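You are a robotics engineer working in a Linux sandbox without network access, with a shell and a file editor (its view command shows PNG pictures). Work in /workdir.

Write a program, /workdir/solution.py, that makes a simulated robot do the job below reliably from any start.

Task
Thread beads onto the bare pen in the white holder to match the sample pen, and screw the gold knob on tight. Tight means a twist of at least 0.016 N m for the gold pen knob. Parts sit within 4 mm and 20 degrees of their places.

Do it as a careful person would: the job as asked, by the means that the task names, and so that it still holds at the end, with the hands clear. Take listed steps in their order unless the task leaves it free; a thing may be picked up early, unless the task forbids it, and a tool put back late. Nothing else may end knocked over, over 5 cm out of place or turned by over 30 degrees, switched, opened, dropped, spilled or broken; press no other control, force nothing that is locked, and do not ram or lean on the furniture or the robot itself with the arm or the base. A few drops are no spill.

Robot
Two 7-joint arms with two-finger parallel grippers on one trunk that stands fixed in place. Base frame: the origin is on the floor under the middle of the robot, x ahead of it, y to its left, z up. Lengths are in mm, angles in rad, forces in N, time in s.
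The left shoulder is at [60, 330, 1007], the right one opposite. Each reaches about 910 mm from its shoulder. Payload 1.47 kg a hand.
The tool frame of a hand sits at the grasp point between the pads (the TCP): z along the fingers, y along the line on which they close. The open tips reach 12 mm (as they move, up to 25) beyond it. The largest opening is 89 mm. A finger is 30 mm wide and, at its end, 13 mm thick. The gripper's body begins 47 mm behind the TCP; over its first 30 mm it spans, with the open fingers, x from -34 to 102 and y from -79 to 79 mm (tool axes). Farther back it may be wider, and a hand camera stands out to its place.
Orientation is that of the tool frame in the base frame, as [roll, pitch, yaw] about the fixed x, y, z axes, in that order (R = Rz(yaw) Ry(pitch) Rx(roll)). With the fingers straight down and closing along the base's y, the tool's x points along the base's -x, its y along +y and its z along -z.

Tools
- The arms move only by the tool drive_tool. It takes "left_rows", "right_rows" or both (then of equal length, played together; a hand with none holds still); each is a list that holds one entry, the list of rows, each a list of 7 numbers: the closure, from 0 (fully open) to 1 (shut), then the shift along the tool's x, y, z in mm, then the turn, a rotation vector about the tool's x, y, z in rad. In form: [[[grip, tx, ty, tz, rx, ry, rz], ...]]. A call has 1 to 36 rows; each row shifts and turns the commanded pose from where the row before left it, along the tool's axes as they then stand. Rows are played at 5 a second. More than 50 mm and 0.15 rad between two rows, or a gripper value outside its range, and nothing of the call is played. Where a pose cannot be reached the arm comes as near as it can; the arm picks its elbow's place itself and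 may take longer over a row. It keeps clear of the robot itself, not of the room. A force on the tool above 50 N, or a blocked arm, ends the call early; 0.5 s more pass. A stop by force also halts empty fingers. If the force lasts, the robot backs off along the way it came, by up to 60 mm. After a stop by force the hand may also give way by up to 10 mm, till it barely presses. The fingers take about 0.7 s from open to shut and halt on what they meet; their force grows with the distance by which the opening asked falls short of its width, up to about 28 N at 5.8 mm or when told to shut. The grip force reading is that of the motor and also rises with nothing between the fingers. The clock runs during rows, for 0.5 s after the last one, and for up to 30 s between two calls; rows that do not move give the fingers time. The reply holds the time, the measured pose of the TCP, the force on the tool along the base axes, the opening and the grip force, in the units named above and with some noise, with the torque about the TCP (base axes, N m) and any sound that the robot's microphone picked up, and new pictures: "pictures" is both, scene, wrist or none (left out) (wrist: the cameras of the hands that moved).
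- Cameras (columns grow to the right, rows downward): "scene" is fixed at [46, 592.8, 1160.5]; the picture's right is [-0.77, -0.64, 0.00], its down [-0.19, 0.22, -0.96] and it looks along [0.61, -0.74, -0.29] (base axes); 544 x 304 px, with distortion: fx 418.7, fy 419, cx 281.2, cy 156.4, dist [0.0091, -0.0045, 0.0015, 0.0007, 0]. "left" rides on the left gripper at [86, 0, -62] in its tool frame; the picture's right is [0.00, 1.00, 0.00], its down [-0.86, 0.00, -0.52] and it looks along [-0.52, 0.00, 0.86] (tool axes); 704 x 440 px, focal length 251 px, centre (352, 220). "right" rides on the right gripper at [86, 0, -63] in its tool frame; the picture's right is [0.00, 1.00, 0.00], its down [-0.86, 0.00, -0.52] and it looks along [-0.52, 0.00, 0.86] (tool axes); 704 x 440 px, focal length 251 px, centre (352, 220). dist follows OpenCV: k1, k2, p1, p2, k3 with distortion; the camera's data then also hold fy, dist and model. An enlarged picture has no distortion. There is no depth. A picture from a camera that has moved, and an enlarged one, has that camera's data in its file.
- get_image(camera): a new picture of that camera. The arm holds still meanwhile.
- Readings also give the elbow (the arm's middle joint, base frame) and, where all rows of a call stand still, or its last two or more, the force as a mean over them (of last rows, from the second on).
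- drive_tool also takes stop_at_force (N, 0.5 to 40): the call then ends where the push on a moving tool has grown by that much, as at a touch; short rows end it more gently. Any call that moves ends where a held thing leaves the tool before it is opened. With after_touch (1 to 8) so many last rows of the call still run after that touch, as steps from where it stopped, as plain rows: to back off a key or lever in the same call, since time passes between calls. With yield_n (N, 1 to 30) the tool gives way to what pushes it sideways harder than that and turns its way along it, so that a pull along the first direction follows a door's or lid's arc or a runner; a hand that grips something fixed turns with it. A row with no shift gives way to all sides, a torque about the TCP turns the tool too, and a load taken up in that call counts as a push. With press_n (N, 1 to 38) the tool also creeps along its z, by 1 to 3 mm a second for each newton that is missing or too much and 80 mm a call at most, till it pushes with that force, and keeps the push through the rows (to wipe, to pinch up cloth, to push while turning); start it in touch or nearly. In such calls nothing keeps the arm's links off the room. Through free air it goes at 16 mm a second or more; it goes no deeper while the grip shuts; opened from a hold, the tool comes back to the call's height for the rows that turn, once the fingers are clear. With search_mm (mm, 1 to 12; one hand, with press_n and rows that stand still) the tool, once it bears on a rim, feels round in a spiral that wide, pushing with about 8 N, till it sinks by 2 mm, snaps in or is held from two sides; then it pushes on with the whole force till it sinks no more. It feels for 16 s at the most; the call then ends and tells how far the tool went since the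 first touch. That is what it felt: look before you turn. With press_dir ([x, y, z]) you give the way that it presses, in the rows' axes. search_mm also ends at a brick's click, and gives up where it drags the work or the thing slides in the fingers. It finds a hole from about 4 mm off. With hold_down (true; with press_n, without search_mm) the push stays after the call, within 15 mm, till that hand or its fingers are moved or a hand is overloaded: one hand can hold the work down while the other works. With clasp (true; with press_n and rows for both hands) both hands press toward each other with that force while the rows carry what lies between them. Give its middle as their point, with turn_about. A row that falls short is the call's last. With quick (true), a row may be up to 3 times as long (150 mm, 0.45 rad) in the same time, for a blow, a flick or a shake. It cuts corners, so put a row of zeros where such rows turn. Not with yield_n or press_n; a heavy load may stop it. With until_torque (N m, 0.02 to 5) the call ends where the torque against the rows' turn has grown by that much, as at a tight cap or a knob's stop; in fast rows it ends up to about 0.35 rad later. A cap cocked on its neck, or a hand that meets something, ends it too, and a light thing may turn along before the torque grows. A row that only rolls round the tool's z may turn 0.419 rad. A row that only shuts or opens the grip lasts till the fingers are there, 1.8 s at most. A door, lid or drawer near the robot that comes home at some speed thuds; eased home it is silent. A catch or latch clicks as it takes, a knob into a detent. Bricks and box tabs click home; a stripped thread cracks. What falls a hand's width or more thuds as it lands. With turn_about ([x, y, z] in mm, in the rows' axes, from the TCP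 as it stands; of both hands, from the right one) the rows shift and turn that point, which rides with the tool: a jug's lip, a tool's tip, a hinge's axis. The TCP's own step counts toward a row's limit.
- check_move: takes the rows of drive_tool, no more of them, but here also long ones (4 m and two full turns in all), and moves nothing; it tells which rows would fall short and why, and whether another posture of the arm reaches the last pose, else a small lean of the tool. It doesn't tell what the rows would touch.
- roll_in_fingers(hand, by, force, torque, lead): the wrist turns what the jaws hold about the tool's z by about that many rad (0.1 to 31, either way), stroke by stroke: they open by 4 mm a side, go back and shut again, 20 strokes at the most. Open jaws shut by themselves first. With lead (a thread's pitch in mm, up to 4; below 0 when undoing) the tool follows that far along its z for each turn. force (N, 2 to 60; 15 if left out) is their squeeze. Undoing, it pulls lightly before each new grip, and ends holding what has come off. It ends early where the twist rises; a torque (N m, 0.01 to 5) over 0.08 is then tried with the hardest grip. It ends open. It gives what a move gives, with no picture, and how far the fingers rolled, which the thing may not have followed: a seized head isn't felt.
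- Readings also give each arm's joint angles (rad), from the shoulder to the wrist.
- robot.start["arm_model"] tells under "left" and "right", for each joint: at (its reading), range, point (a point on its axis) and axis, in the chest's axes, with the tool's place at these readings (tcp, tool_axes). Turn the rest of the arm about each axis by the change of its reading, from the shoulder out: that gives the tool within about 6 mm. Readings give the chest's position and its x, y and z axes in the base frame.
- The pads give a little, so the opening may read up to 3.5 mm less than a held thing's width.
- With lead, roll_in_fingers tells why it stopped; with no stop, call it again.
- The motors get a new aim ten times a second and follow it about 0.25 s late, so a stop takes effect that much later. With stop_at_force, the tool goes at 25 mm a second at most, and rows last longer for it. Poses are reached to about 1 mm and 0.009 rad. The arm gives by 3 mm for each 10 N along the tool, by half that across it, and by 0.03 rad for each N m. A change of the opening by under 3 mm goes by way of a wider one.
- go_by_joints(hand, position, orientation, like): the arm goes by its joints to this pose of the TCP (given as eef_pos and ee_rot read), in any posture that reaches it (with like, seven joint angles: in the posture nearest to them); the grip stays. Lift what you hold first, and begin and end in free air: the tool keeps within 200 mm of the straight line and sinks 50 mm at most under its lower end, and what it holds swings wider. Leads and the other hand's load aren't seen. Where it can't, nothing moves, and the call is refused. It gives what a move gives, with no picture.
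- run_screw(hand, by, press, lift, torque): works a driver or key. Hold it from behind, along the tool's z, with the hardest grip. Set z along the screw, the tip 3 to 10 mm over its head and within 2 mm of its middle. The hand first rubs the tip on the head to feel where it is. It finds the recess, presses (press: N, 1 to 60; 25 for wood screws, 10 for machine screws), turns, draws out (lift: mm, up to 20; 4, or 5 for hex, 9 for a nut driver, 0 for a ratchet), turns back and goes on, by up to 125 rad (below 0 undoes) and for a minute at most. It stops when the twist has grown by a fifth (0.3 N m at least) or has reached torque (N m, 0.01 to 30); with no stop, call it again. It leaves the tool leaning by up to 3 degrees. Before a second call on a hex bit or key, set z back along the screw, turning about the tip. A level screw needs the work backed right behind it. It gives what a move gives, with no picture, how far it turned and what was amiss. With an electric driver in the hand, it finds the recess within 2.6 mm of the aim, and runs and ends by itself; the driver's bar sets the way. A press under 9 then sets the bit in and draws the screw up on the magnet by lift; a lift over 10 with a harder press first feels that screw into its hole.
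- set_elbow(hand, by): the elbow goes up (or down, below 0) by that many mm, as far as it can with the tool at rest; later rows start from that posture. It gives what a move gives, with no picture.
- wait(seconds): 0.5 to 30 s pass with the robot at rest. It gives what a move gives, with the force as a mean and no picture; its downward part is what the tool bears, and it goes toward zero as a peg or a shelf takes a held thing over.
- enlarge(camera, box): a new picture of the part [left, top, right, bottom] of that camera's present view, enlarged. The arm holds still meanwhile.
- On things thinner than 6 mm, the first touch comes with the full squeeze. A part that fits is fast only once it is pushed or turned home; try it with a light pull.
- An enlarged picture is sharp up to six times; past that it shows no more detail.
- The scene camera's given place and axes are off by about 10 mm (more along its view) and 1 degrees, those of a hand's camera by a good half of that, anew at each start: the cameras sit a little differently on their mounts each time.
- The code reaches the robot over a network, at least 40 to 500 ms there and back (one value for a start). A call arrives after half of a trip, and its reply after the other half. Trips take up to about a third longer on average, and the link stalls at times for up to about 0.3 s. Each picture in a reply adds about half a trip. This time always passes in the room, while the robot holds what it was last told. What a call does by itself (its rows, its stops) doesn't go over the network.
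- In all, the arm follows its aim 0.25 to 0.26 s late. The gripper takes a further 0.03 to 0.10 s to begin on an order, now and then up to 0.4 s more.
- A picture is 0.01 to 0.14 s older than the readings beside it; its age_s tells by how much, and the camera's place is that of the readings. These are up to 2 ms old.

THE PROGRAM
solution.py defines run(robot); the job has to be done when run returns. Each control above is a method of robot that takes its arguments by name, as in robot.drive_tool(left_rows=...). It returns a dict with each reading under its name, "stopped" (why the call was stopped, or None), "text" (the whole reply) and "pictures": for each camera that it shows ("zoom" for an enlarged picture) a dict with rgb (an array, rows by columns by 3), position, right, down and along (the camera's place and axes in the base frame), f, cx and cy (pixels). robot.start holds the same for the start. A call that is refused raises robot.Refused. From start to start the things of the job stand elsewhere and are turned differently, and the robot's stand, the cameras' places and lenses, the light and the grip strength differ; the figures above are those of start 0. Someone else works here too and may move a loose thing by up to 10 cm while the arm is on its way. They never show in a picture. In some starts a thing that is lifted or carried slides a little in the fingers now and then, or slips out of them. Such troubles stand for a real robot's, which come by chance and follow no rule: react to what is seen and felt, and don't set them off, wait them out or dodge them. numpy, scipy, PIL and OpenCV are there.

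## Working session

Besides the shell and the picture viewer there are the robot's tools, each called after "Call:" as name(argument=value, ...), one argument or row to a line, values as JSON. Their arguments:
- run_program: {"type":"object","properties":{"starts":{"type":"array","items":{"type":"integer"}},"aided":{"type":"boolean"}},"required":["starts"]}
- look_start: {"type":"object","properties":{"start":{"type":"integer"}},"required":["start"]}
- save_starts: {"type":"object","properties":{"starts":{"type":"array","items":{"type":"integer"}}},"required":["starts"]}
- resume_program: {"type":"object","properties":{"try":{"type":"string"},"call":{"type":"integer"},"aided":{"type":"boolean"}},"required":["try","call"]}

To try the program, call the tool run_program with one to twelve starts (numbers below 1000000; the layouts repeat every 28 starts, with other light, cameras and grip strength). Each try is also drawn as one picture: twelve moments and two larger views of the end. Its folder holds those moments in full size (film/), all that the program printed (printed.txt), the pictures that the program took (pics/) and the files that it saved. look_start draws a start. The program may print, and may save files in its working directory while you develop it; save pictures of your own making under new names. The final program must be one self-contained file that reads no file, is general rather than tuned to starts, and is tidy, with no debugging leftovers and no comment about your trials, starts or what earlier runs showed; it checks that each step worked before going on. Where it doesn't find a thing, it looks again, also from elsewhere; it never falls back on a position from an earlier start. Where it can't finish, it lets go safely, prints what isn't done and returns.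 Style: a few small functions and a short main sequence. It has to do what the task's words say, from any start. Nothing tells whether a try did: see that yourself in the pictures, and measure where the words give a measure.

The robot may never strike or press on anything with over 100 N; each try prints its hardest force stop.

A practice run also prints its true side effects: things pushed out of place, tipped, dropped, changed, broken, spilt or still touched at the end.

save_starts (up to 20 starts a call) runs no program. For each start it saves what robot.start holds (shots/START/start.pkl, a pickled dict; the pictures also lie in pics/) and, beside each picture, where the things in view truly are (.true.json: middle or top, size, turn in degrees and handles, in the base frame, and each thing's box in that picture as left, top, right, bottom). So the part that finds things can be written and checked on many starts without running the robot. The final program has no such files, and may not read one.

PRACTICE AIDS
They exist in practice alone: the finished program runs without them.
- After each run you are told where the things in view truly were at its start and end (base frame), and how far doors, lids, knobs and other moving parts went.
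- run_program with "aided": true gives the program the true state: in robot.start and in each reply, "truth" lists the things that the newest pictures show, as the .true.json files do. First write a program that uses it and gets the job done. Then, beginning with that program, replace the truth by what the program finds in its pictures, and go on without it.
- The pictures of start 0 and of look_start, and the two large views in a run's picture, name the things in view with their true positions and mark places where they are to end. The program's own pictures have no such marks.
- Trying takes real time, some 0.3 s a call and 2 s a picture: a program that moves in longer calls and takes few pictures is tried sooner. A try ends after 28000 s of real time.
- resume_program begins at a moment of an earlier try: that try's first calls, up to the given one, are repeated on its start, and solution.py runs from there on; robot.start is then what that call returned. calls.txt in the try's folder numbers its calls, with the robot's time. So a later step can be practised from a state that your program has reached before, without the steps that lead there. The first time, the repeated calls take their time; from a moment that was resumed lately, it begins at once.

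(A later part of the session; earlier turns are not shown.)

```bash
cd /workdir && sed -n 1,420p solution.py
```

```text
"""Thread beads onto the bare pen in the order of the sample pen and screw the gold knob on."""
from dataclasses import dataclass, field
from itertools import combinations, groupby, islice, product

import cv2
import numpy as np
from scipy.spatial.transform import Rotation

TABLE, BOARD = 750.0, 758.0             # heights of the table and of the bead board on it
UP = np.array([0.0, 0.0, 1.0])
rng = np.random.default_rng(0)


class GiveUp(Exception):
    """The job cannot be carried on."""


# ---------------------------------------------------------------- geometry

def length(v):
    return np.linalg.norm(v, axis=-1)


def unit(v):
    return v / (length(v)[..., None] + 1e-12)


def rot(vector):
    return Rotation.from_rotvec(vector).as_matrix()


def rotvec(matrix):
    return Rotation.from_matrix(matrix).as_rotvec()


def angle_between(a, b):
    return length(rotvec(a @ b.T))


def turn_onto(a, b):
    """The smallest rotation that takes direction a to direction b."""
    across = np.cross(a, b)
    return rot(unit(across) * np.arctan2(length(across), a @ b))


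def grid(*axes):
    """All combinations of the values on the axes, one in each row."""
    return np.stack(np.meshgrid(*axes, indexing="ij"), -1).reshape(-1, len(axes)).astype(float)


def lean(heading, tilt):
    """Hand pointing down, its camera toward the heading and its fingers leaning that way (degrees)."""
    heading, tilt = (np.radians(angle)[..., None] for angle in (heading, tilt))
    return rot(heading * UP) @ rot(tilt * [0, -1, 0]) @ np.diag([1.0, -1, -1])


@dataclass
class Pose:
    p: np.ndarray
    R: np.ndarray = field(default_factory=lambda: np.eye(3))

    @property
    def axis(self):
        return self.R[:, 2]

    def __matmul__(self, other):
        return Pose(self.p + self.R @ other.p, self.R @ other.R)

    def inverse(self):
        return Pose(-self.R.T @ self.p, self.R.T)

    def shifted(self, by):
        return Pose(self.p + by, self.R)

    def at(self, height):
        return self.p + height * self.axis


def box_distance(points, low, high):
    return length(np.maximum(np.maximum(low - points, points - high), 0))


# ---------------------------------------------------------------- the things of the job

class Shape:
    """A mesh swept round z. The profile runs from the bottom to the top as (radius, z, follows the outline)."""

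    def __init__(self, profile, outline=(1.0,) * 36, step=2.0, hollow=True):
        profile, outline = np.array(profile, float), np.array(outline)
        nodes = np.vstack([np.linspace(a, b, int(abs(b[1] - a[1]) / step) + 1, endpoint=False)
                           for a, b in zip(profile, profile[1:])] + [profile[-1]])
        ring = np.exp(2j * np.pi * np.arange(len(outline)) / len(outline))
        flat = nodes[:, :1] * (1 + nodes[:, 2:] * (outline - 1)) * ring
        corner = np.dstack([flat.real, flat.imag, nodes[:, 1:2] + 0 * outline])
        beside = np.roll(corner, -1, 1)
        normal = unit(np.cross(beside[:-1] - corner[1:], beside[1:] - corner[:-1]))
        pairs = [(corner[1:-1], corner[:-1]), (beside[1:-1], corner[1:]),
                 (normal[:-1], normal), (normal[1:], np.roll(normal, 1, 1))]
        start, end, n1, n2 = (np.vstack([part.reshape(-1, 3) for part in pair]) for pair in pairs)
        bend = (n1 * n2).sum(1)
        convex = (bend < 0.9999) & ((np.cross(n1, n2) * (end - start)).sum(1) < 0)
        hole = hollow & (length(start[:, :2]) < 3.5) & (length(end[:, :2]) < 3.5)
        n1[hole] = n2[hole] = np.sign(start[hole, 2:]) * UP
        convex[hole] = bend[hole] < 0.8
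        self.ends = np.stack([start, end], 1)[convex]
        self.sides = n1[convex], n2[convex]
        self.crease = bend[convex] < 0.8
        self.points = corner.reshape(-1, 3)
        self.height = np.ptp(profile[:, 1])
        self.radius = abs(flat).max()


def bead(rim, outline=(1.0,) * 36):
    """A bead with a countersunk hole; rim lists (radius, z) of its upper half from the waist to the top."""
    top = rim[-1][1]
    upper = [(r, z, 1) for r, z in rim] + [(3.4, top, 0), (2.3, top - 1.3, 0), (0.1, top - 1.3, 0)]
    return Shape([(r, -z, s) for r, z, s in upper[::-1] if z] + upper, outline)


def barrel(waist, end, top):
    """A bead whose side is an arc of an ellipse."""
    return bead([(np.sqrt(waist ** 2 + (end ** 2 - waist ** 2) * k ** 2), k * top) for k in np.linspace(0, 1, 6)])


def polygon(sides, rounding):
    angle = (np.arange(48) * 2 * np.pi / 48 + np.pi / sides) % (2 * np.pi / sides) - np.pi / sides
    return np.minimum(1 / np.cos(angle), rounding)


@dataclass(eq=False)
class Kind:
    name: str
    shape: Shape
    colour: tuple       # log of red, green and blue against the grey of the table
    width: float        # between the pads
    grips: int = 36     # evenly spread directions from its x axis along which the pads can close on it
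    first: float = 0.0  # angle of the first of them (degrees)


CUBE = bead([(6.4, 5.7), (5.7, 6.5)], polygon(4, 1.32))
BALL = barrel(8.4, 5.2, 7)
BEADS = [
    Kind("blue hexagon bead", bead([(7.9, 5), (7.5, 5.5)], polygon(6, 1.13)), (-0.97, -0.47, -0.06), 16, 6),
    Kind("white round bead", barrel(7.4, 4.5, 6), (0.05, 0.01, -0.06), 14),
    Kind("purple flower bead", bead([(11.2, 3.7), (10.2, 4.5)], [1, .98, .92, .83, .77, .83, .92, .98] * 6),
         (-0.47, -0.84, -0.19), 19.5, 6, 30),
    Kind("green cube bead", CUBE, (-0.93, -0.27, -0.6), 13, 4),
    Kind("red barrel bead", barrel(7.3, 6.5, 6.5), (-0.13, -1.29, -1.28), 14),
    Kind("yellow star bead", bead([(11.6, 4), (10.9, 4.5)], [1, .92, .82, .71, .64, .71, .82, .92] * 5),
         (0.15, -0.06, -1.29), 20.5, 10),
    Kind("pink round bead", BALL, (0.03, -0.58, -0.35), 16),
    Kind("black round bead", BALL, (-1.37, -1.41, -1.42), 16),
    Kind("orange cube bead", CUBE, (-0.02, -0.65, -1.43), 13, 4),
]
KNOB = Kind("gold knob", Shape([(0.1, -7.3, 0), (2.3, -7.3, 0), (3.4, -8.5, 0), (5.8, -8.5, 0), (8, -5, 0),
                                (8, 3.9, 0), (4.5, 8.5, 0), (0.1, 8.5, 0)]), (0.01, -0.19, -0.72), 16)

# A pen's frame lies under the middle of its holder.
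COLLAR_Z, TIP_Z = 83.5, 172.0           # where the first bead rests and where the rod ends
KNOB_Z = 177.0                          # the middle of the knob, half way down its thread
FULL = 178.0                            # how high beads and knob fill a finished pen
ROD_END = Shape([(1.4, -12, 0), (1.4, -1, 0), (0.7, 0, 0), (0.1, 0, 0)], hollow=False)
PAST_ROD = Shape([(1.4, 2, 0), (1.4, 10, 0)], hollow=False)
HOLDER = [(30, 0, 1), (34.3, 0, 1), (34.3, 22.7, 1), (20.2, 22.7, 0), (20.2, 44, 0)]
BARREL = [(6.3, 44, 0), (6.3, 80, 0), (5.8, 80, 0), (5.8, COLLAR_Z, 0)]
BOARD_HALF = np.array([100, 175])


def pen_shape(filled, holder=True):
    """A pen with beads up to a height, with or without its holder."""
    beads = [(8, COLLAR_Z, 0), (8, filled, 0)] if filled > COLLAR_Z else []
    rod = [(1.4, filled, 0), (1.4, TIP_Z - 1, 0), (0.7, TIP_Z, 0)] if filled < TIP_Z else [(4, filled + 4, 0)]
    return Shape(HOLDER * holder + BARREL + beads + rod, polygon(4, 1.42)[::2], 6, False)


FINISHED_PEN = pen_shape(FULL)


def off_board(board, points, rim=0):
    """How far outside the board's outline, less a rim, the points lie."""
    return box_distance(((points - board.p) @ board.R)[..., :2], rim - BOARD_HALF, BOARD_HALF - rim)


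def pen_balls(pen, filled=TIP_Z + 10):
    """Balls (x, y, z, radius) that cover a pen with beads up to a height, and its holder with the thumb screw."""
    rim = np.linspace(-31, 31, 11)
    balls = np.vstack([grid(rim, [-31, 31], [19.4], [4]), grid([-31, 31], rim, [19.4], [4]), [0, 0, 30, 24],
                       grid([-26, 26], [0], [33], [7]), grid([0], [-26, 26], [33], [7]),
                       grid([0], [0], range(50, 84, 6), [7]), grid([0], [0], np.arange(92, filled, 7), [12]),
                       grid([0], [0], np.arange(TIP_Z - 2, filled, -5), [3])])
    return np.c_[pen.p + balls[:, :3] @ pen.R.T, balls[:, 3]]


# ---------------------------------------------------------------- pictures

class Camera:
    """The camera of a picture, corrected by its mount's shift and turn."""

    def __init__(self, picture, mount):
        axes = np.array([picture["right"], picture["down"], picture["along"]]).T
        self.eye = np.array(picture["position"]) + axes @ mount[:3]
        self.axes = axes @ rot(mount[3:] / 250)
        self.f = picture["f"]
        self.centre = np.array([picture["cx"], picture["cy"]]) - 0.5

    def pixels(self, points):
        local = (points - self.eye) @ self.axes
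        return self.centre + self.f * local[..., :2] / np.maximum(local[..., 2:], 1)

    def rays(self, pixels):
        return np.c_[(pixels - self.centre) / self.f, np.ones(len(pixels))] @ self.axes.T


class View(Camera):
    """A picture as the log of its colours against the grey of the table."""

    def __init__(self, picture, mount=np.zeros(6), grey=np.zeros(3)):
        super().__init__(picture, mount)
        self.light = np.log(cv2.GaussianBlur(picture["rgb"].astype(np.float32), (0, 0), 0.7) + 6) - np.float32(grey)
        self.edge_maps = {}

    def edges(self, blur):
        if blur not in self.edge_maps:
            self.edge_maps[blur] = cv2.GaussianBlur(edge_field(self.light), (0, 0), blur)
        return self.edge_maps[blur]


def tint(light):
    return light - light.mean(-1, keepdims=True)


def likeness(light, colour):
    """From 0 to 1: how much each pixel looks like the colour. Its brightness counts little."""
    seen, wanted = tint(light), tint(np.float32(colour))
    strength = np.clip(seen @ wanted / (wanted @ wanted), 0.75, 1.25)[..., None]
    off_tint = length(seen - strength * wanted) / (0.05 + 0.07 * length(wanted))
    off_brightness = (light.mean(-1) - np.float32(np.mean(colour))) / (0.55 + 2 * length(wanted))
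    return np.exp(-0.5 * (off_tint ** 2 + off_brightness ** 2))


def edge_field(light):
    """Strength (0 to 1) and direction of the edges, as a vector at twice the edge's angle."""
    layers = np.dstack([light.mean(2), 2 * tint(light)])
    dx, dy = (cv2.Sobel(layers, -1, *order, scale=1 / 8) for order in ((1, 0), (0, 1)))
    xx, yy, xy = ((a * b).sum(2) for a, b in ((dx, dx), (dy, dy), (dx, dy)))
    strength = np.sqrt(xx + yy) + 1e-6
    return np.dstack([yy - xx, -2 * xy]) / (strength * (strength + 0.06))[..., None]


def sample(image, pixels, outside=0.0):
    """The image's values at any array of pixel positions."""
    flat = pixels.reshape(-1, 2)
    table = np.resize(flat.astype(np.float32), (len(flat) // 512 + 1, 512, 2))
    values = cv2.remap(image, table, None, cv2.INTER_LINEAR, borderValue=(outside,) * 4)
    return values.reshape(-1, *image.shape[2:])[:len(flat)].reshape(*pixels.shape[:-1], *image.shape[2:])


def table_points(step, height, wider=0):
    """A level grid over the part of the table in front of the robot, wider by so much on each side."""
    x, y = np.arange(380, 935, step), np.arange(-450 - wider, 450 + wider, step)
    return grid(x, y, [height]).reshape(len(x), len(y), 3)


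def specks(view, strip=256, overlap=64):
    """The places and marks of the table's most striking specks; sought in strips, which takes less memory."""
    sift, plane, found = cv2.SIFT_create(1500, contrastThreshold=0.015), table_points(0.7, BOARD), []
    grey = np.exp(view.light.mean(2)) - 6
    for first in range(0, plane.shape[1], strip):
        part = plane[:, max(first - overlap, 0):first + strip + overlap]
        keys, marks = sift.detectAndCompute(np.uint8(np.clip(sample(grey, view.pixels(part)), 0, 255)), None)
        found += [(key.response, part[0, 0] + 0.7 * np.r_[key.pt[::-1], 0], marks[i])
                  for i, key in enumerate(keys) if 0 <= key.pt[0] - min(first, overlap) < strip]
    _, places, marks = zip(*sorted(found, key=lambda speck: -speck[0])[:1500])
    return np.array(places), np.array(marks)


def matched_pixels(views):
    """For each pair of views, the pixels at which both show the same speck of the table."""
    matches = []
    for (i, (p, a)), (j, (q, b)) in combinations(enumerate(map(specks, views)), 2):
        good = [(p[m.queryIdx], q[m.trainIdx]) for m, n in cv2.BFMatcher().knnMatch(a, b, k=2)
                if m.distance < 0.7 * n.distance and length(p[m.queryIdx] - q[m.trainIdx]) < 45]
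        if good:
            good = rng.permutation(good)[:150]
            matches.append((i, j, views[i].pixels(good[:, 0]), views[j].pixels(good[:, 1])))
    return matches


def calibrate(pictures):
    """The camera's mount for which the lines of sight of matched specks meet."""
    matches = matched_pixels([View(picture) for picture in pictures])

    def misses(mount):
        views = [Camera(picture, mount) for picture in pictures]
        eye, base, a, b = (np.vstack(column) for column in zip(*[
            (views[i].eye + 0 * u[:, :1], views[j].eye - views[i].eye + 0 * u[:, :1],
             unit(views[i].rays(u)), unit(views[j].rays(v))) for i, j, u, v in matches]))
        across = np.cross(a, b)
        specks = eye + a * ((np.cross(base, b) * across).sum(1) / length(across) ** 2)[:, None]
        spread = np.hypot(length(np.cross(base, a)), length(np.cross(base, b)))
        return np.r_[350 * (across * base).sum(1) / spread, 0.15 * (specks[:, 2] - BOARD)]

    mount = np.zeros(6)
    for scale in (5, 3, 2, 1, 0.5, 0.3, 0.2, 0.2):
        miss = misses(mount)
        slope = np.array([misses(mount + 1e-3 * step) - miss for step in np.eye(6)]).T / 1e-3
        weight = 1 / (1 + (miss / scale) ** 2)
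        mount = mount - np.linalg.solve((slope.T * weight) @ slope + 1e-3 * np.eye(6), slope.T @ (weight * miss))
    return mount

# ---------------------------------------------------------------- fitting shapes to pictures

TOLL = 0.2      # the cost of each mm of expected edge, so that edges which are not seen count against a pose


def edge_score(shape, view, p, R, blur, toll=0.0, creases=True):
    """For many poses at once: the length (mm) of the shape's visible edges that the picture bears out, less a toll."""
    sight = np.einsum("nij,ni->nj", R, view.eye - p)
    one, other = (sight @ side.T - (side * shape.ends[:, 0]).sum(1) for side in shape.sides)
    facing = np.minimum(one, other) > 0.25 * length(sight)[:, None]
    pose, edge = np.nonzero((one * other < 0) | (facing & shape.crease & creases))
    pixels = view.pixels(p[pose, None] + shape.ends[edge] @ R[pose].transpose(0, 2, 1))
    run = (pixels[:, 1] - pixels[:, 0]) @ [1, 1j] + 1e-9
    seen = sample(view.edges(blur), pixels.mean(1)) @ [1, 1j]
    gain = ((seen * np.conj(run) / run).real - toll / blur ** 0.5) * abs(run)
    return np.bincount(pose, gain, len(p)) * ((p - view.eye) @ view.axes[:, 2]) / view.f


def fit_of(shape, views, blur, toll=0.0):
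    return lambda p, R: sum(edge_score(shape, view, p, R, blur, toll) for view in views) / len(views)


def climb(score, p, R, shift, turn, rounds=12, brood=24):
    """Improve each of the poses by a random search that narrows to a fifth of the given steps."""
    for scale in np.geomspace(1, 0.2, rounds):
        steps = scale * rng.normal(size=(len(p), brood, 6)) * (rng.random((len(p), brood, 6)) < 0.6)
        steps[:, 0] = 0
        new_p = (p[:, None] + steps[..., :3] * shift).reshape(-1, 3)
        new_R = rot((steps[..., 3:] * turn).reshape(-1, 3)) @ np.repeat(R, brood, 0)
        values = score(new_p, new_R).reshape(-1, brood)
        chosen = values.argmax(1) + brood * np.arange(len(p))
        p, R = new_p[chosen], new_R[chosen]
    return p, R, values.max(1)


def best(count, p, R, values):
    order = np.argsort(-values)[:count]
    return p[order], R[order]


def winner(p, R, values):
    return Pose(p[values.argmax()], R[values.argmax()]), values.max()


def spun(count):
    return rot(rng.uniform(0, 2 * np.pi, (count, 1)) * UP)


def locate(kind, view, place, strictness):
    """The pose of a part that lies about this place; None if it is not there. Only beads are taken to lean."""
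    coarse, middle, fine = (fit_of(kind.shape, [view], blur, toll) for blur, toll in ((6, 0), (2, TOLL), (1, TOLL)))
    free = UP if kind is KNOB else np.ones(3)
    lying = spun(500) @ rot([np.pi / 2, 0, 0]) if kind is KNOB else Rotation.random(500, rng).as_matrix()
    turns = np.r_[spun(300), lying]
    p = place + rng.uniform(-4, 4, (len(turns), 3)) * [1, 1, 0]
    p, R = best(2, *climb(coarse, *best(12, p, turns, coarse(p, turns)), [1.5, 1.5, 0], 0.25 * free, 7))
    p, R = np.r_[p, p[0] + rng.normal(0, 0.3, (len(turns), 3))], np.r_[R, turns]
    p, R = best(4, *climb(middle, *best(16, p, R, middle(p, R)), [0.6, 0.6, 0], 0.2 * free, 7))
    R = np.r_[R, rot([[0, 0, np.pi / 2], [0, 0, -np.pi / 2]]) @ R[0]]
    p, R = np.tile(p[[0, 1, 2, 3, 0, 0]], (2, 1)), np.r_[R, R @ rot([np.pi, 0, 0])]
    p, R = best(5, *climb(middle, p, R, [0.6, 0.6, 0], 0.2 * free, 6, 16))
    pose, _ = winner(*climb(fine, p, R, [0.4, 0.4, 0], 0.07 * free, 10, 16))
    inside = pose.p + 0.7 * kind.shape.points[::7] @ pose.R.T
    colour = np.mean(likeness(sample(view.light, view.pixels(inside)), kind.colour) ** 0.25)
    outline, edges = (edge_score(kind.shape, view, pose.p[None], pose.R[None], 1, 0, creases)[0] / kind.shape.radius
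                      for creases in (False, True))
    if length(tint(np.array(kind.colour))) < 0.2:   # white and black are told from print by a plain, round outline
        return pose if outline * colour ** 1.5 > 2 * strictness ** 0.5 else None
    return pose if colour > 0.45 and edges > 4.3 * strictness else None


def at_rest(kind, sightings, board):
    """The pose of a lying part from (view, pose) pairs: set level, and as high as the lines of sight agree."""
    def joint(shift, R):
        return sum(edge_score(kind.shape, view, pose.p + shift, R, 2, TOLL) for view, pose in sightings)

    turns = np.array([pose.R for _, pose in sightings])
    if kind is not KNOB:
        turns = np.r_[turns, Rotation.random(600, rng).as_matrix()]
    shifts = np.zeros((len(turns), 3))
    seeds = best(6, shifts, turns, joint(shifts, turns))
    R = winner(*climb(joint, *seeds, 0.2, 0.12 * (UP if kind is KNOB else 1)))[0].R
    upright = abs(R[2, 2])
    if not 0.26 < upright < 0.94:
        R = turn_onto(R[:, 2], unit(R[:, 2] * (UP if upright > 0.5 else 1 - UP))) @ R
    supports = np.r_[TABLE, BOARD:BOARD + 30]
    middles = supports[:, None] - (kind.shape.points @ R[2]).min()
    places = np.array([view.eye + (pose.p - view.eye) * (middles - view.eye[2]) / (pose.p - view.eye)[2]
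                       for view, pose in sightings])
    usual = TABLE if off_board(board, places[-1, 1], -3 if upright > 0.94 else 4) > 0 else BOARD
    doubt = length(places[0] - places[-1]) + 2 * (supports != usual) + (supports > BOARD)
    doubt[0] += 50 * (off_board(board, places[-1, 0]) == 0)
    return Pose(places[-1, doubt.argmin()], R)


def follow(kind, view, guess):
    """The pose of a held part that is expected near the guess; its axis is changed only on clear evidence."""
    ray = unit(guess.p - view.eye)

    def near_guess(blur):
        return lambda p, R: (edge_score(kind.shape, view, p, R, blur, 0.25) - 99 * (R[..., 2] @ guess.axis < 0)
                             - 0.5 * length(p - guess.p) - 2 * ((p - guess.p) @ ray) ** 2)

    def search(turn):
        spread = rng.normal(size=(2, 1200, 3)) * rng.random((2, 1200, 1))
        p, R = guess.p + 4 * np.cross(ray, spread[0]), rot(0.4 * turn * spread[1]) @ guess.R
        p, R = best(4, *climb(near_guess(4), *best(12, p, R, near_guess(4)(p, R)), 0.8, 0.15 * turn, 8))
        p, R = np.r_[p, p[0] + 0.5 * np.cross(ray, spread[0])], np.r_[R, rot(1.5 * turn * spread[1]) @ guess.R]
        p, R = best(4, *climb(near_guess(2.5), *best(16, p, R, near_guess(2.5)(p, R)), 0.4, 0.1 * turn, 6))
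        return winner(*climb(near_guess(1.5), p, R, 0.35, 0.06 * turn))
```

View /workdir/m1.png

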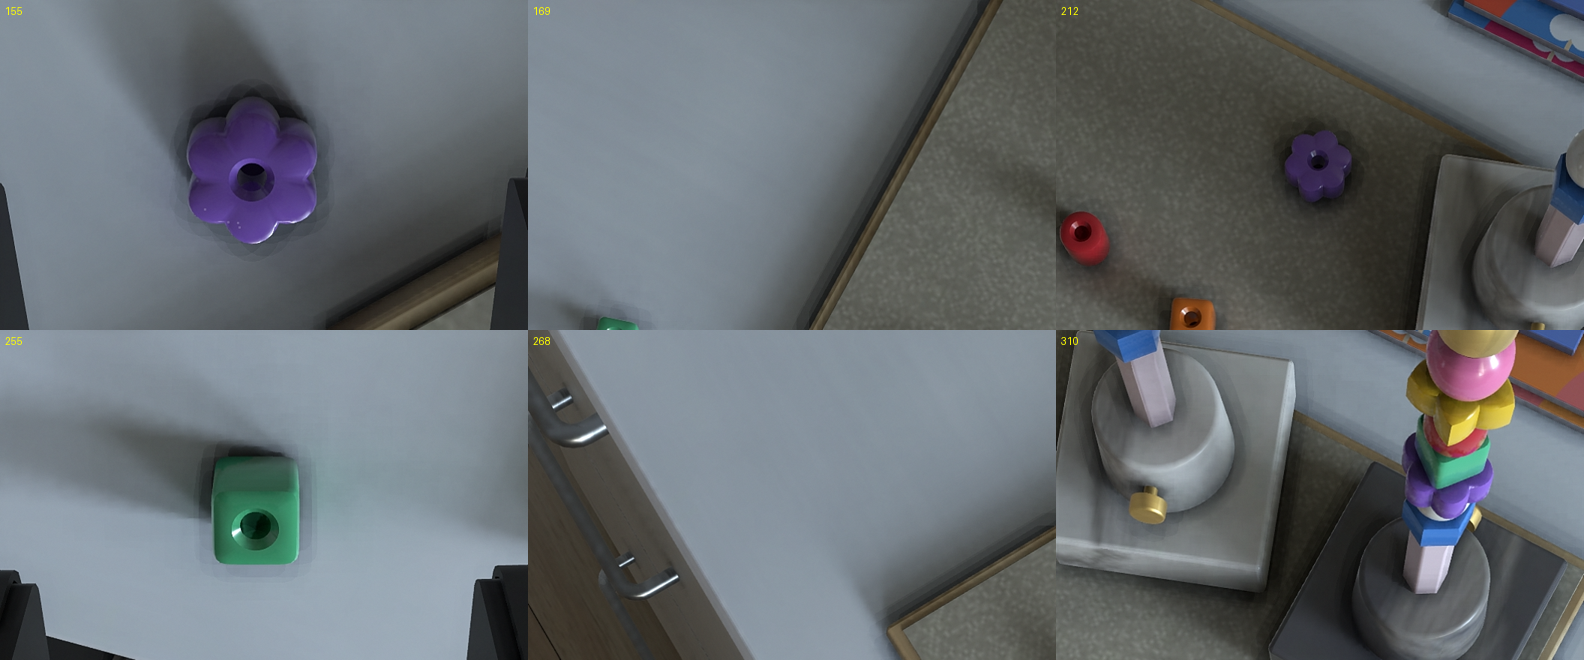

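```bash
cd /workdir && sed -n 420,900p solution.py
```

```text
        return winner(*climb(near_guess(1.5), p, R, 0.35, 0.06 * turn))

    (level, value), (tilted, more) = search(UP), search(np.ones(3))
    change = length(tilted.axis - level.axis)
    least, gain = (0.1, min(40 * change, 15)) if kind.grips == 36 else (0.17, 15)   # round parts show a lean plainly
    return tilted if change > least and more > value + min(gain, 1.3 * value + 1) else level


def rod_tip(views, pen):
    """The rod's tip where both of two close views show it, or None."""
    def support(blur):
        def score(p, R):
            end, past = (np.array([edge_score(shape, view, p, R, blur) for view in views])
                         for shape in (ROD_END, PAST_ROD))
            return np.sqrt(np.maximum(end - np.maximum(past, 0), 0).prod(0)) * (1 - 0.04 * length(p - pen.at(TIP_Z)))
        return score

    p = pen.at(TIP_Z) + grid(*[np.arange(-8, 8.1, 0.6)] * 2, np.arange(-4, 4.1, 1.6))
    R = np.tile(pen.R, (len(p), 1, 1))
    p, R = best(6, *climb(support(3), *best(20, p, R, support(4)(p, R)), [0.4, 0.4, 1], 0, 6))
    pose, value = winner(*climb(support(1.2), p, R, [0.2, 0.2, 0.6], 0))
    return pose.p if value > 3 else None


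def track(pen, views):
    """The pose of the finished pen after it has moved a little or turned clockwise; None if its knob is not seen."""
    def at_knob(blur):
        def score(p, R):
            off = p - pen.at(KNOB_Z)
            return fit_of(KNOB.shape, views, blur)(p, R) * (1 - 0.01 * length(off)) - 0.2 * (off @ pen.axis) ** 2
        return score

    def whole(blur):
        return lambda p, R: fit_of(FINISHED_PEN, views, blur)(p - KNOB_Z * R[..., 2], R)

    p, R = pen.at(KNOB_Z) + grid(*[np.arange(-15, 15.1, 1)] * 2, [0]), np.tile(pen.R, (31 ** 2, 1, 1))
    free = np.array([1, 1, 2.5 * (length(views[0].eye - views[1].eye) > 50)])   # the height shows only from two sides
    p, R = best(3, *climb(at_knob(2), *best(12, p, R, at_knob(3)(p, R)), 0.6 * free, 0, 6))
    knob, value = winner(*climb(at_knob(1), p, R, 0.25 * free, 0, 8))
    R = turn_onto(pen.axis, unit(knob.p - pen.p)) @ pen.R @ rot(rng.uniform(-1.1, 0.3, (1500, 1)) * UP)
    p, R = np.tile(knob.p, (1500, 1)), rot(rng.normal(0, 0.02, (1500, 3)) * (1 - UP)) @ R
    p, R = best(3, *climb(whole(2), *best(12, p, R, whole(4)(p, R)), 0, [0.01, 0.01, 0.05], 6))
    pose, _ = winner(*climb(whole(1), p, R, 0, [0.003, 0.003, 0.02], 8))
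    return pose.shifted(-KNOB_Z * pose.axis) if value > 2 * KNOB.shape.radius else None


def beads_on(pen, view, top):
    """The kinds of the beads on a pen from the bottom up to a height, read as bands of colour on its near side."""
    toward = unit(np.cross(pen.axis, np.cross(view.eye - pen.p, pen.axis)))
    frame = np.array([np.cross(pen.axis, toward), toward, pen.axis])
    strip = grid(np.arange(-4, 4.1), [7], np.arange(COLLAR_Z + 3, top, 0.5)).reshape(9, -1, 3)
    light = sample(view.light, view.pixels(pen.p + strip @ frame))
    labels = np.argmax([likeness(light, kind.colour).mean(0) for kind in BEADS], 0)
    bands = [k for k, run in groupby(cv2.medianBlur(np.uint8([labels]), 5)[0]) if len(list(run)) >= 7]
    return [BEADS[k] for k, _ in groupby(bands)]


# ---------------------------------------------------------------- finding things on the table

class TopView:
    """Several views laid onto a level plane; only what lies in that plane comes out sharp."""
    STEP = 1.5

    def __init__(self, views, height, wider=0):
        self.plane = table_points(self.STEP, height, wider)
        layers = np.array([sample(view.light, view.pixels(self.plane), np.nan) for view in views])
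        seen = np.isfinite(layers[..., :1])
        weights = seen * np.array([unit(view.eye - self.plane)[..., 2:] ** 4 for view in views], np.float32)
        shares = weights / (weights.sum(0) + 0.1)
        self.field = sum(share * np.nan_to_num(edge_field(layer)) for share, layer in zip(shares, layers))
        layers.sort(0)
        count = seen.sum(0, keepdims=True)
        self.light = np.nan_to_num(sum(np.take_along_axis(layers, k, 0)[0] for k in ((count - 1) // 2, count // 2)) / 2)

    def outline(self, corners, blur=1.0):
        """For each place, how well the polygon (corners as complex numbers) round it follows edges."""
        reach = int(abs(corners).max() / self.STEP) + 4
        kernel = np.zeros((2 * reach + 1, 2 * reach + 1), complex)
        for start, end in zip(corners, np.roll(corners, 1)):
            line = np.linspace(start, end, int(abs(end - start) * 2) + 1) / self.STEP
            direction = np.exp(2j * (np.pi / 2 - np.angle(end - start)))
            np.add.at(kernel, (np.int32(line.real + reach + 0.5), np.int32(line.imag + reach + 0.5)), direction)
        kernel /= abs(kernel).sum()
        return sum(cv2.filter2D(self.field[..., k], -1, cv2.GaussianBlur(part, (0, 0), blur), borderType=0)
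                   for k, part in enumerate((kernel.real, kernel.imag)))

    def peaks(self, scores, count, apart):
        """The highest peaks of a stack of score maps: their places, layers and scores."""
        score = np.max(scores, 0)
        around = np.ones((2 * int(apart / self.STEP) + 1,) * 2)
        i, j = np.nonzero((score == cv2.dilate(score, around)) & (score > 0))
        order = np.argsort(-score[i, j])[:count]
        i, j = i[order], j[order]
        return self.plane[i, j], np.argmax(scores, 0)[i, j], score[i, j]

    def rectangles(self, half, turns, count):
        """The likeliest places and turns of a rectangle with these half sides."""
        corners = np.array([[1, 1], [-1, 1], [-1, -1], [1, -1]]) * half @ [1, 1j]
        p, layer, _ = self.peaks([self.outline(corners * np.exp(1j * turn)) for turn in turns], count, 35)
        return p, rot(turns[layer, None] * UP)


def find_board(views):
    p, R = TopView(views, BOARD).rectangles(BOARD_HALF, np.radians(np.arange(-20, 20, 1)), 1)
    return Pose(p[0], R[0])


def table_grey(views):
    """The commonest colour of the table beside and behind the board."""
    board, points = find_board(views), table_points(4, TABLE)
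    points = points[(abs(off_board(board, points) - 100) < 85) & (points[..., 0] > board.p[0] - BOARD_HALF[0])]
    light = np.vstack([sample(view.light, view.pixels(points), np.nan) for view in views])
    light = light[np.isfinite(light[:, 0])]
    grey = np.median(light, 0)
    for _ in range(8):
        grey = np.average(light, 0, np.exp(-(length(tint(light - grey)) / 0.08) ** 2))
    return grey


def fit_pen(filled, views, p, R):
    """The pose of a pen whose holder's top lies at p, upright or leaning, and how well the views bear it out."""
    rough, fine = (fit_of(pen_shape(filled), views, blur) for blur in (2, 1))
    leaning = rot(grid(*[np.arange(-0.3, 0.31, 0.05)] * 2, [0])) @ R
    seeds = p - 22 * leaning[:, :, 2], leaning
    seeds = best(1, *climb(rough, *best(3, *seeds, rough(*seeds)), 2.5, 0.03, 8))
    p, R, values = climb(fine, *seeds, 1, 0.012)
    return winner(p, R, values + 3 * fit_of(pen_shape(filled, holder=False), views, 1)(p, R))


def find_pens(views, filled):
    """The pen in the white holder, with beads up to a height, and the sample pen in the dark one."""
    top = TopView(views, BOARD + 20)
    p, R = top.rectangles((35, 35), np.radians(np.arange(0, 90, 5)), 7)
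    poses, values = zip(*[fit_pen(filled, views, *place) for place in zip(p, R)])
    dark, white = sorted(np.argsort(values)[-2:],
                         key=lambda i: np.median(top.light[length((top.plane - p[i])[..., :2]) < 33]))
    return poses[white], fit_pen(FULL, views, p[dark], R[dark])[0]


def spots(kind, views, tops, board, spread):
    """Where this kind of part may lie, within about so far of the board; the likeliest place first."""
    circle = kind.shape.radius * 0.9 * np.exp(2j * np.pi * np.arange(24) / 24)
    near = np.exp(-(off_board(board, tops[0].plane) / spread) ** 2)
    colour = np.array([cv2.GaussianBlur(likeness(top.light, kind.colour), (0, 0), 2) * near for top in tops])
    p, layer, score = tops[0].peaks([top.outline(circle) for top in tops] * colour, 40, 8)
    p[:, 2] = np.array([top.plane[0, 0, 2] for top in tops])[layer]
    p = p[score > 0.25 * score[0]]
    weight = sample(colour.max(0), (p - tops[0].plane[0, 0])[:, 1::-1] / TopView.STEP)
    p, _, values = climb(fit_of(kind.shape, views, 0.7), p, spun(len(p)), 2, [0, 0, 0.4], 7, 10)
    return p[np.argsort(-values * weight)]

# ---------------------------------------------------------------- the arms

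OPEN = 88.9                     # the gripper's largest opening
CLEAR = 952.0                   # a height at which the hand passes over the pens
EYE = np.array([86, 0, -62])    # the camera in the tool frame
NEAREST, FARTHEST = 260, 638    # usable distances from a shoulder to its wrist
PEEK = 55                       # height over a grasp from which the part is looked at once more
LIMB = 55                       # radius of wrist and forearm


def hand_boxes(opening):
    """Low and high corners of boxes that cover the hand's +y half: pad, finger, links, knuckle, body, camera."""
    y, tip = opening / 2, 25 - max(opening - 20, 0) ** 2 / 365
    return np.array([[[-15, y - 2, tip - 40], [15, y + 6, tip]], [[-8, y, tip - 40], [8, y + 13, tip - 6]],
                     [[-14, y, -45], [14, y + 31, tip - 40]], [[-7, 0, -87], [7, 86, -43]],
                     [[-28, 0, -90], [28, 50, -46]], [[-38, 0, -200], [38, 50, -90]],
                     [[-57, 0, -120], [0, 17, -80]], [[0, 0, -125], [108, 13, -65]]])


def box_points(boxes, count=2):
    """Points of both halves of these boxes of the hand; `count` of them along each edge in x."""
    half = np.vstack([grid(np.linspace(*box[:, 0], count), box[:, 1], box[:, 2]) for box in boxes])
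    return np.vstack([half, half * [1, -1, 1]])


class Arm:
    """One arm. `pose` is where its hand reads to be, `aim` where it was last told to be."""

    def __init__(self, robot, side):
        self.robot, self.side, self.sign = robot, side, 1 if side == "left" else -1
        self.shoulder = np.array([60, 330 * self.sign, 1007])
        self.rest = Pose(np.array([380, 480 * self.sign, 1080]), lean(0, 10))
        self.opening = OPEN     # what the fingers are told with the next rows
        self.read(robot.start)
        self.first_pose = self.pose
        self.mount = self.grey = self.other = self.taken_at = None

    def read(self, reply, aim=None):
        self.pose = Pose(np.array(reply[f"{self.side}_eef_pos"]),
                         Rotation.from_euler("xyz", reply[f"{self.side}_ee_rot"]).as_matrix())
        self.width = reply[f"{self.side}_grip_width"]
        aim = aim or self.pose
        self.aim = Pose(self.pose.p + np.clip(aim.p - self.pose.p, -0.7, 0.7),
                        self.pose.R @ rot(np.clip(rotvec(self.pose.R.T @ aim.R), -0.0045, 0.0045)))

    # -- reach and room; these take many hand poses at once

    def wrist(self, p, R):
        flange, along = p - 247 * R[..., 2], R[..., 2]
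        return flange + 76 * unit(np.cross(along, np.cross(self.shoulder - flange, along)))

    def stretch(self, p, R):
        """The distance from the shoulder to the wrist."""
        return length(self.wrist(p, R) - self.shoulder)

    def bearings(self, p, R):
        """The direction from the shoulder to the wrist, and the hand's heading against it."""
        outward = (self.wrist(p, R) - self.shoulder) @ [1, 1j, 0]
        return np.angle(outward), np.angle(R[..., 1] @ [1j, -1, 0] / outward)

    def fold(self, p, R):
        """How much steeper the hand points than the forearm. Well below zero the wrist may flip over."""
        reach = self.wrist(p, R) - self.shoulder
        forearm = np.arccos(np.minimum(length(reach) / 650, 1)) - np.arcsin(unit(reach)[..., 2]) + 0.15
        return np.arctan2(-R[..., 2, 2], (R[..., 2] * unit(reach * (1 - UP))).sum(-1)) - forearm

    def lifted(self, p, R, level=CLEAR):
        """The places straight above at which hand and wrist are over a level."""
        hand = p[..., 2] + (R[..., 2, :] @ box_points(hand_boxes(30)).T).min(-1)
        return p + np.maximum(level - np.minimum(hand, self.wrist(p, R)[..., 2] - LIMB), 0)[..., None] * UP

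    def room(self, p, R, balls, opening):
        """The least gap between the balls and the hand or forearm, as a share of the gap that is wished for."""
        local = (balls[:, :3] - p[:, None]) @ R
        local[..., 1] = abs(local[..., 1])
        gaps = [(box_distance(local, *box) - balls[:, 3]) / (4 if box[1, 2] > 0 else 10) for box in hand_boxes(opening)]
        wrist = self.wrist(p, R)
        bend = np.sqrt(np.maximum(325 ** 2 - self.stretch(p, R) ** 2 / 4, 0))
        elbow = (wrist + self.shoulder) / 2 + 0.6 * bend[:, None] * UP
        gaps += [(length(balls[:, :3] - point[:, None]) - balls[:, 3] - LIMB) / 20
                 for point in (p - 230 * R[..., 2], *np.linspace(wrist, elbow, 7))]
        return np.min(gaps, (0, 2))

    def effort(self, p, R, balls, opening):
        """How hard each pose is to come down to among the balls; infinite where it cannot be done."""
        stretch = np.array([self.stretch(p, R), self.stretch(self.lifted(p, R), R)])
        roll = abs(self.bearings(p, R)[1])
        lowest = p[:, 2] + (R[:, 2] @ box_points(hand_boxes(opening)[2:]).T).min(1)
        within = (stretch.min(0) > NEAREST) & (stretch.max(0) < FARTHEST) & (roll < 2.7) & (lowest > BOARD + 10)
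        room = np.zeros(len(p))
        for some in np.array_split(np.flatnonzero(within), within.sum() // 400 + 1):
            room[some] = self.room(p[some], R[some], balls, opening)
        strains = [(1 - room) * 4.5, roll / 1.2, (stretch.max(0) - 570) / 25, -(self.fold(p, R) + 0.05) / 0.15]
        return np.where(room > 0.25, (np.maximum(strains, 0) ** 2).sum(0), np.inf)

    # -- moving

    def play(self, rows, goal, **limits):
        """Play rows that lead to the goal. False if the hand was stopped or fell short."""
        start, way = self.aim.p, unit(goal.p - self.aim.p)
        rows = [[float(np.clip(1 - self.opening / OPEN, 0, 1)), *map(float, row)] for row in rows]
        for first in range(0, len(rows), 36):
            reply = self.robot.drive_tool(**{f"{self.side}_rows": [rows[first:first + 36]]}, **limits)
            self.read(reply, goal)
            if reply["stopped"]:
                self.read(reply, Pose(start + way * ((self.pose.p - start) @ way), self.pose.R))
                return False
        return length(self.pose.p - goal.p) < 5 and angle_between(self.pose.R, goal.R) < 0.05

    def move(self, *goals, step=35, **limits):
        """Go in straight lines through the goals."""
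        rows = []
        for start, goal in zip((self.aim, *goals), goals):
            change = start.inverse() @ goal
            turn = rotvec(change.R)
            count = int(max(length(change.p) / step, length(turn) / (0.44 if limits.get("quick") else 0.14)) + 0.99)
            rows += [[*rot(-turn * k / count) @ change.p / count, *turn / count] for k in range(count)]
        return not rows or self.play(rows, goals[-1], **limits)

    def feel(self, start, way, distances, force=2.5):
        """Go slowly to these distances from a pose along a way. False if the hand met something."""
        return self.move(*[start.shifted(distance * way) for distance in distances], step=4.5, stop_at_force=force)

    def land(self, pose, short=2.5):
        """Come down to a pose from above, the last stretch by feel. False if it is stopped more than a little short."""
        self.move(pose.shifted(PEEK * UP), pose.shifted(22 * UP))
        if not self.feel(pose, UP, (8, 5, 3, 2, 1, 0)):
            if self.pose.p[2] > pose.p[2] + short:
                return False
            self.move(self.aim.shifted(0.7 * UP))
        return True

    def set_width(self, width):
        self.opening = width
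        self.play([[0] * 6], self.aim)

    def holds(self, kind):
        return abs(self.width - kind.width) < 3.3

    def load(self):
        """The mean downward force on the hand."""
        return -np.mean([self.robot.wait(seconds=0.5)[f"{self.side}_force"][2] for _ in range(5)])

    def drawn_in(self, pose):
        """The pose, moved toward the shoulder if the arm would be stretched there."""
        while self.stretch(pose.p, pose.R) > FARTHEST - 18:
            pose = pose.shifted(10 * unit((self.shoulder - pose.p) * (1 - UP)))
        return pose

    def way_up(self, pose):
        """The pose lifted over the pens, and a higher one from which the arm may swing by its joints."""
        low, high = (Pose(self.lifted(pose.p, pose.R, level), pose.R) for level in (CLEAR, CLEAR + 45))
        return low, self.drawn_in(high)

    def swing(self, goal):
        """Rise, swing over the pens by the joints (or, with a part, in a line) and come down. False if it fails."""
        self.move(*self.way_up(self.aim))
        low, high = self.way_up(goal)
        outward, roll = self.bearings(high.p, high.R)
        orientation = Rotation.from_matrix(high.R).as_euler("xyz").tolist()
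        posture = [float(-self.sign * outward), 0, 0, 1.5, 0, 0.8, float(self.sign * roll)]
        try:
            self.robot.go_by_joints(hand=self.side, position=high.p.tolist(), orientation=orientation, like=posture)
            self.read(self.robot.wait(seconds=0.5), high)
        except self.robot.Refused:
            if not (self.taken_at and abs(roll - self.bearings(self.aim.p, self.aim.R)[1]) < 2.5 and self.move(high)):
                return False
        return length(high.p - goal.p) < 1 or self.move(low, goal)

    def park(self):
        return length(self.pose.p - self.rest.p) < 10 or self.swing(self.rest)

    def travel(self, goal):
        """Swing to the goal with the other arm out of the way; by way of the rest pose if need be."""
        return self.other.park() and (self.swing(goal) or self.park() and self.swing(goal))

    # -- seeing

    def picture(self, box):
        return self.robot.enlarge(camera=self.side, box=[int(edge) for edge in box])["pictures"]["zoom"]

    def zoom(self, point, factor=6):
        """An enlarged view round a point."""
        first = self.robot.start["pictures"][self.side]
        pixel = Camera(first, self.mount).pixels((self.first_pose @ self.pose.inverse() @ Pose(point)).p)
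        size = np.array(first["rgb"].shape[1::-1])
        corner = np.clip(pixel - size / factor / 2, 0, size - size / factor).round()
        return View(self.picture(np.r_[corner, corner + (size / factor).round()]), self.mount, self.grey)


# ---------------------------------------------------------------- the desk and where the hands go on it

# Hand poses (x, y, z, heading, tilt) from which the left camera sees the table; the right one's are mirrored.
SURVEY = [(500, 220, 1060, -10, 35), (620, 340, 1050, -75, 42), (680, 170, 1040, -60, 20),
          (560, 40, 1050, 15, 22), (470, 60, 1050, -25, 45)]
PLAY = 12       # the fingers come down this much wider than a part
SNUG = 6        # and this much where room is short
WIDE = 50       # their opening between two strokes on the knob
TILTS = [-90, -20, -10, *range(0, 56, 5), 65, 75, 80, 90]   # of a hand against a hole (degrees)
SIDES = [-12.4, -11, -8, -4, 0, 4, 8, 11, 12.4]             # of a part from the pads' middle
DRAG = 55       # how far a part that no hand can grip is drawn
DETOUR = 16     # the effort at which it pays to set a part aside and take it anew


def stack_top(beads):
    return COLLAR_Z + sum(kind.shape.height for kind in beads)


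class Desk:
    """The two arms and what is known of the things on the desk."""

    def __init__(self, robot):
        self.arms = left, right = Arm(robot, "left"), Arm(robot, "right")
        left.other, right.other = right, left
        self.threaded, self.spots = [], {}
        self.board = self.pen = self.sample = None

    def overviews(self, wider):
        """Views of the table, each time from slightly other places. The first ones calibrate the cameras."""
        views = []
        for arm in self.arms:
            pictures = []
            for x, y, z, heading, tilt in SURVEY:
                aside = 0 if arm.mount is None else wider + rng.uniform(-25, 25)
                if arm.travel(Pose(np.array([x, arm.sign * (y + aside), z]), lean(arm.sign * heading, tilt))):
                    pictures.append(arm.picture([100, 0, 604, 315]))
            if len(pictures) < 3:
                raise GiveUp(f"the {arm.side} hand cannot look over the table")
            if arm.mount is None:
                arm.mount = calibrate(pictures)
                arm.grey = table_grey([View(picture, arm.mount) for picture in pictures])
            views += [View(picture, arm.mount, arm.grey) for picture in pictures]
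        return views

    def survey(self, kinds=(), pens=False, wider=0):
        """Look for these kinds of parts afresh; if asked, also for the board and the pens, or farther to the sides."""
        views = self.overviews(wider)
        if pens:
            self.board = find_board(views)
            self.pen, self.sample = find_pens(views, stack_top(self.threaded))
        tops = [TopView(views, support + 7, wider) for support in (TABLE, BOARD) if kinds]
        self.spots.update({kind: spots(kind, views, tops, self.board, 220 + wider) for kind in kinds})

    def obstacles(self, but=None):
        parts = [[*places[0], kind.shape.radius + 1] for kind, places in self.spots.items() if kind is not but]
        return np.vstack([pen_balls(self.pen, stack_top(self.threaded)), pen_balls(self.sample), *parts])

    def hidden(self, point, eyes):
        """For each eye: whether a pen stands between it and the point."""
        offs = np.array([pen.at(z) - point for pen in (self.pen, self.sample) for z in range(30, 190, 10)])
        offs = offs[length(offs[:, :2]) > 40]
        return length(np.cross(unit(eyes - point)[:, None], offs)).min(1) < 20

    def views_of(self, point, slant, tilt, factor):
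        """Views of a point from above, slanting by so many degrees; each is taken from another side."""
        headings = np.arange(-120, 121, 30)
        R = lean(headings, tilt)
        away = rot(np.radians(headings)[:, None] * UP) @ [-np.tan(np.radians(slant)), 0, 1]
        eyes = point + away * (1020 + (R[0] @ EYE)[2] - point[2])
        p = eyes - R @ EYE
        costs = np.array([arm.effort(p, R, self.obstacles(), OPEN) + 9 * self.hidden(point, eyes)
                          + length(arm.pose.p - point) / 200 for arm in self.arms])
        for which, i in zip(*np.unravel_index(np.argsort(costs, None), costs.shape)):
            arm = self.arms[which]
            if np.isfinite(costs[which, i]) and arm.travel(Pose(p[i], R[i])):
                yield arm.zoom(point, factor)


def round_rod(pen, held, height):
    """Hand poses in steps of 10 degrees round a pen that bring a held part onto its axis at this height."""
    R = pen.R @ rot(np.radians(np.arange(0, 360, 10))[:, None] * UP) @ held.R.T
    return pen.at(height) - R @ held.p, R


def pad_room(desk, kind, p, axis):
    """The gap between the pads and the threaded beads when a part held at p, along this axis, is on the rod."""
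    overhang = (p * axis).sum(-1) + 15 * abs(axis[..., 0]) - 25 * axis[..., 2] - kind.shape.height / 2
    return TIP_Z - (0 if kind is KNOB else 9) - overhang - stack_top(desk.threaded)


def rod_efforts(desk, arm, kind, held):
    """How hard it is to thread a held part from each side. The camera has to see it from above."""
    p, R = round_rod(desk.pen, held, TIP_Z - 15)
    in_sight = held.axis[2] < -0.15 and held.axis[0] > -0.45 and abs(held.axis[1]) < 0.3
    fits = pad_room(desk, kind, held.p, held.axis) > -1
    return arm.effort(p, R, pen_balls(desk.sample), 34) + (0 if in_sight and fits else np.inf)


def in_hand(tilt):
    """A part's pose in a hand that leans by so much against its hole, with the TCP on the hole's axis."""
    R = lean(0, tilt).T
    return Pose(-R[:, 2] * 11 / max(abs(R[0, 2]), 11 / 19), R)


def underside(kind, part):
    return part.p[2] + (kind.shape.points @ part.R[2]).min()


def grasps(kind, part, board):
    """Hand poses on a part with the pads just clear of the ground.

    Gives p, R, the tilt against the hole, the margin for error and whether the pads close on corners."""
    across = kind.first + 90 + np.arange(0, 360, 30 if kind.grips == 6 else 360 / kind.grips)
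    heading, flip, tilt, side = grid(across, [0] if kind is KNOB else [0, 180], TILTS, SIDES).T
    R = part.R @ lean(heading, tilt + flip)
    if abs(kind.shape.height - kind.width) < 2.5:   # it can be fetched from any side, to be set down and taken anew
        turn, slope, offset = grid(range(0, 360, 10), [0, 15, 30, 45, 55], SIDES).T
        R = np.r_[R, lean(np.angle(part.axis @ [1, 1j, 0], deg=True) + turn, slope)]
        tilt, side = np.r_[tilt, 0 * turn + 90], np.r_[side, offset]
    keep = (R[:, 2, 2] < -0.55) & (abs(R[:, 2, 1]) < 0.5)
    R, tilt, side = R[keep], tilt[keep], side[keep]
    p = part.p - side[:, None] * R[..., 0] - 18 * R[..., 2]
    tips = box_points(hand_boxes(kind.width + PLAY)[:2], 9) @ R.transpose(0, 2, 1)
    for _ in range(2):
        points = p[:, None] + tips
        ground = np.maximum(np.where(off_board(board, points) > 1.5, TABLE, BOARD), underside(kind, part))
        p = p + R[..., 2] * (np.maximum(ground + 1 - points[..., 2], 0).max(1) / R[:, 2, 2])[:, None]
    points = p[:, None] + tips
    from_edge = np.where(points[..., 2] < BOARD, off_board(board, points), np.inf).min(1)
    hold = np.min([25 - ((part.p - p) * R[..., 2]).sum(1), 15 - abs(side), from_edge + 1.5], 0)
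    return p, R, tilt, hold, np.ptp(kind.shape.points @ part.R.T @ R[..., 1].T, axis=0) > kind.width + 1.5


def cheapest(arms, costs, p, R):
    """The arm and the pose with the least cost, or None. There is a row of costs for each arm."""
    if not np.isfinite(costs).any():
        return None
    which, i = np.unravel_index(np.argmin(costs), np.shape(costs))
    return arms[which], Pose(p[i], R[i])
```

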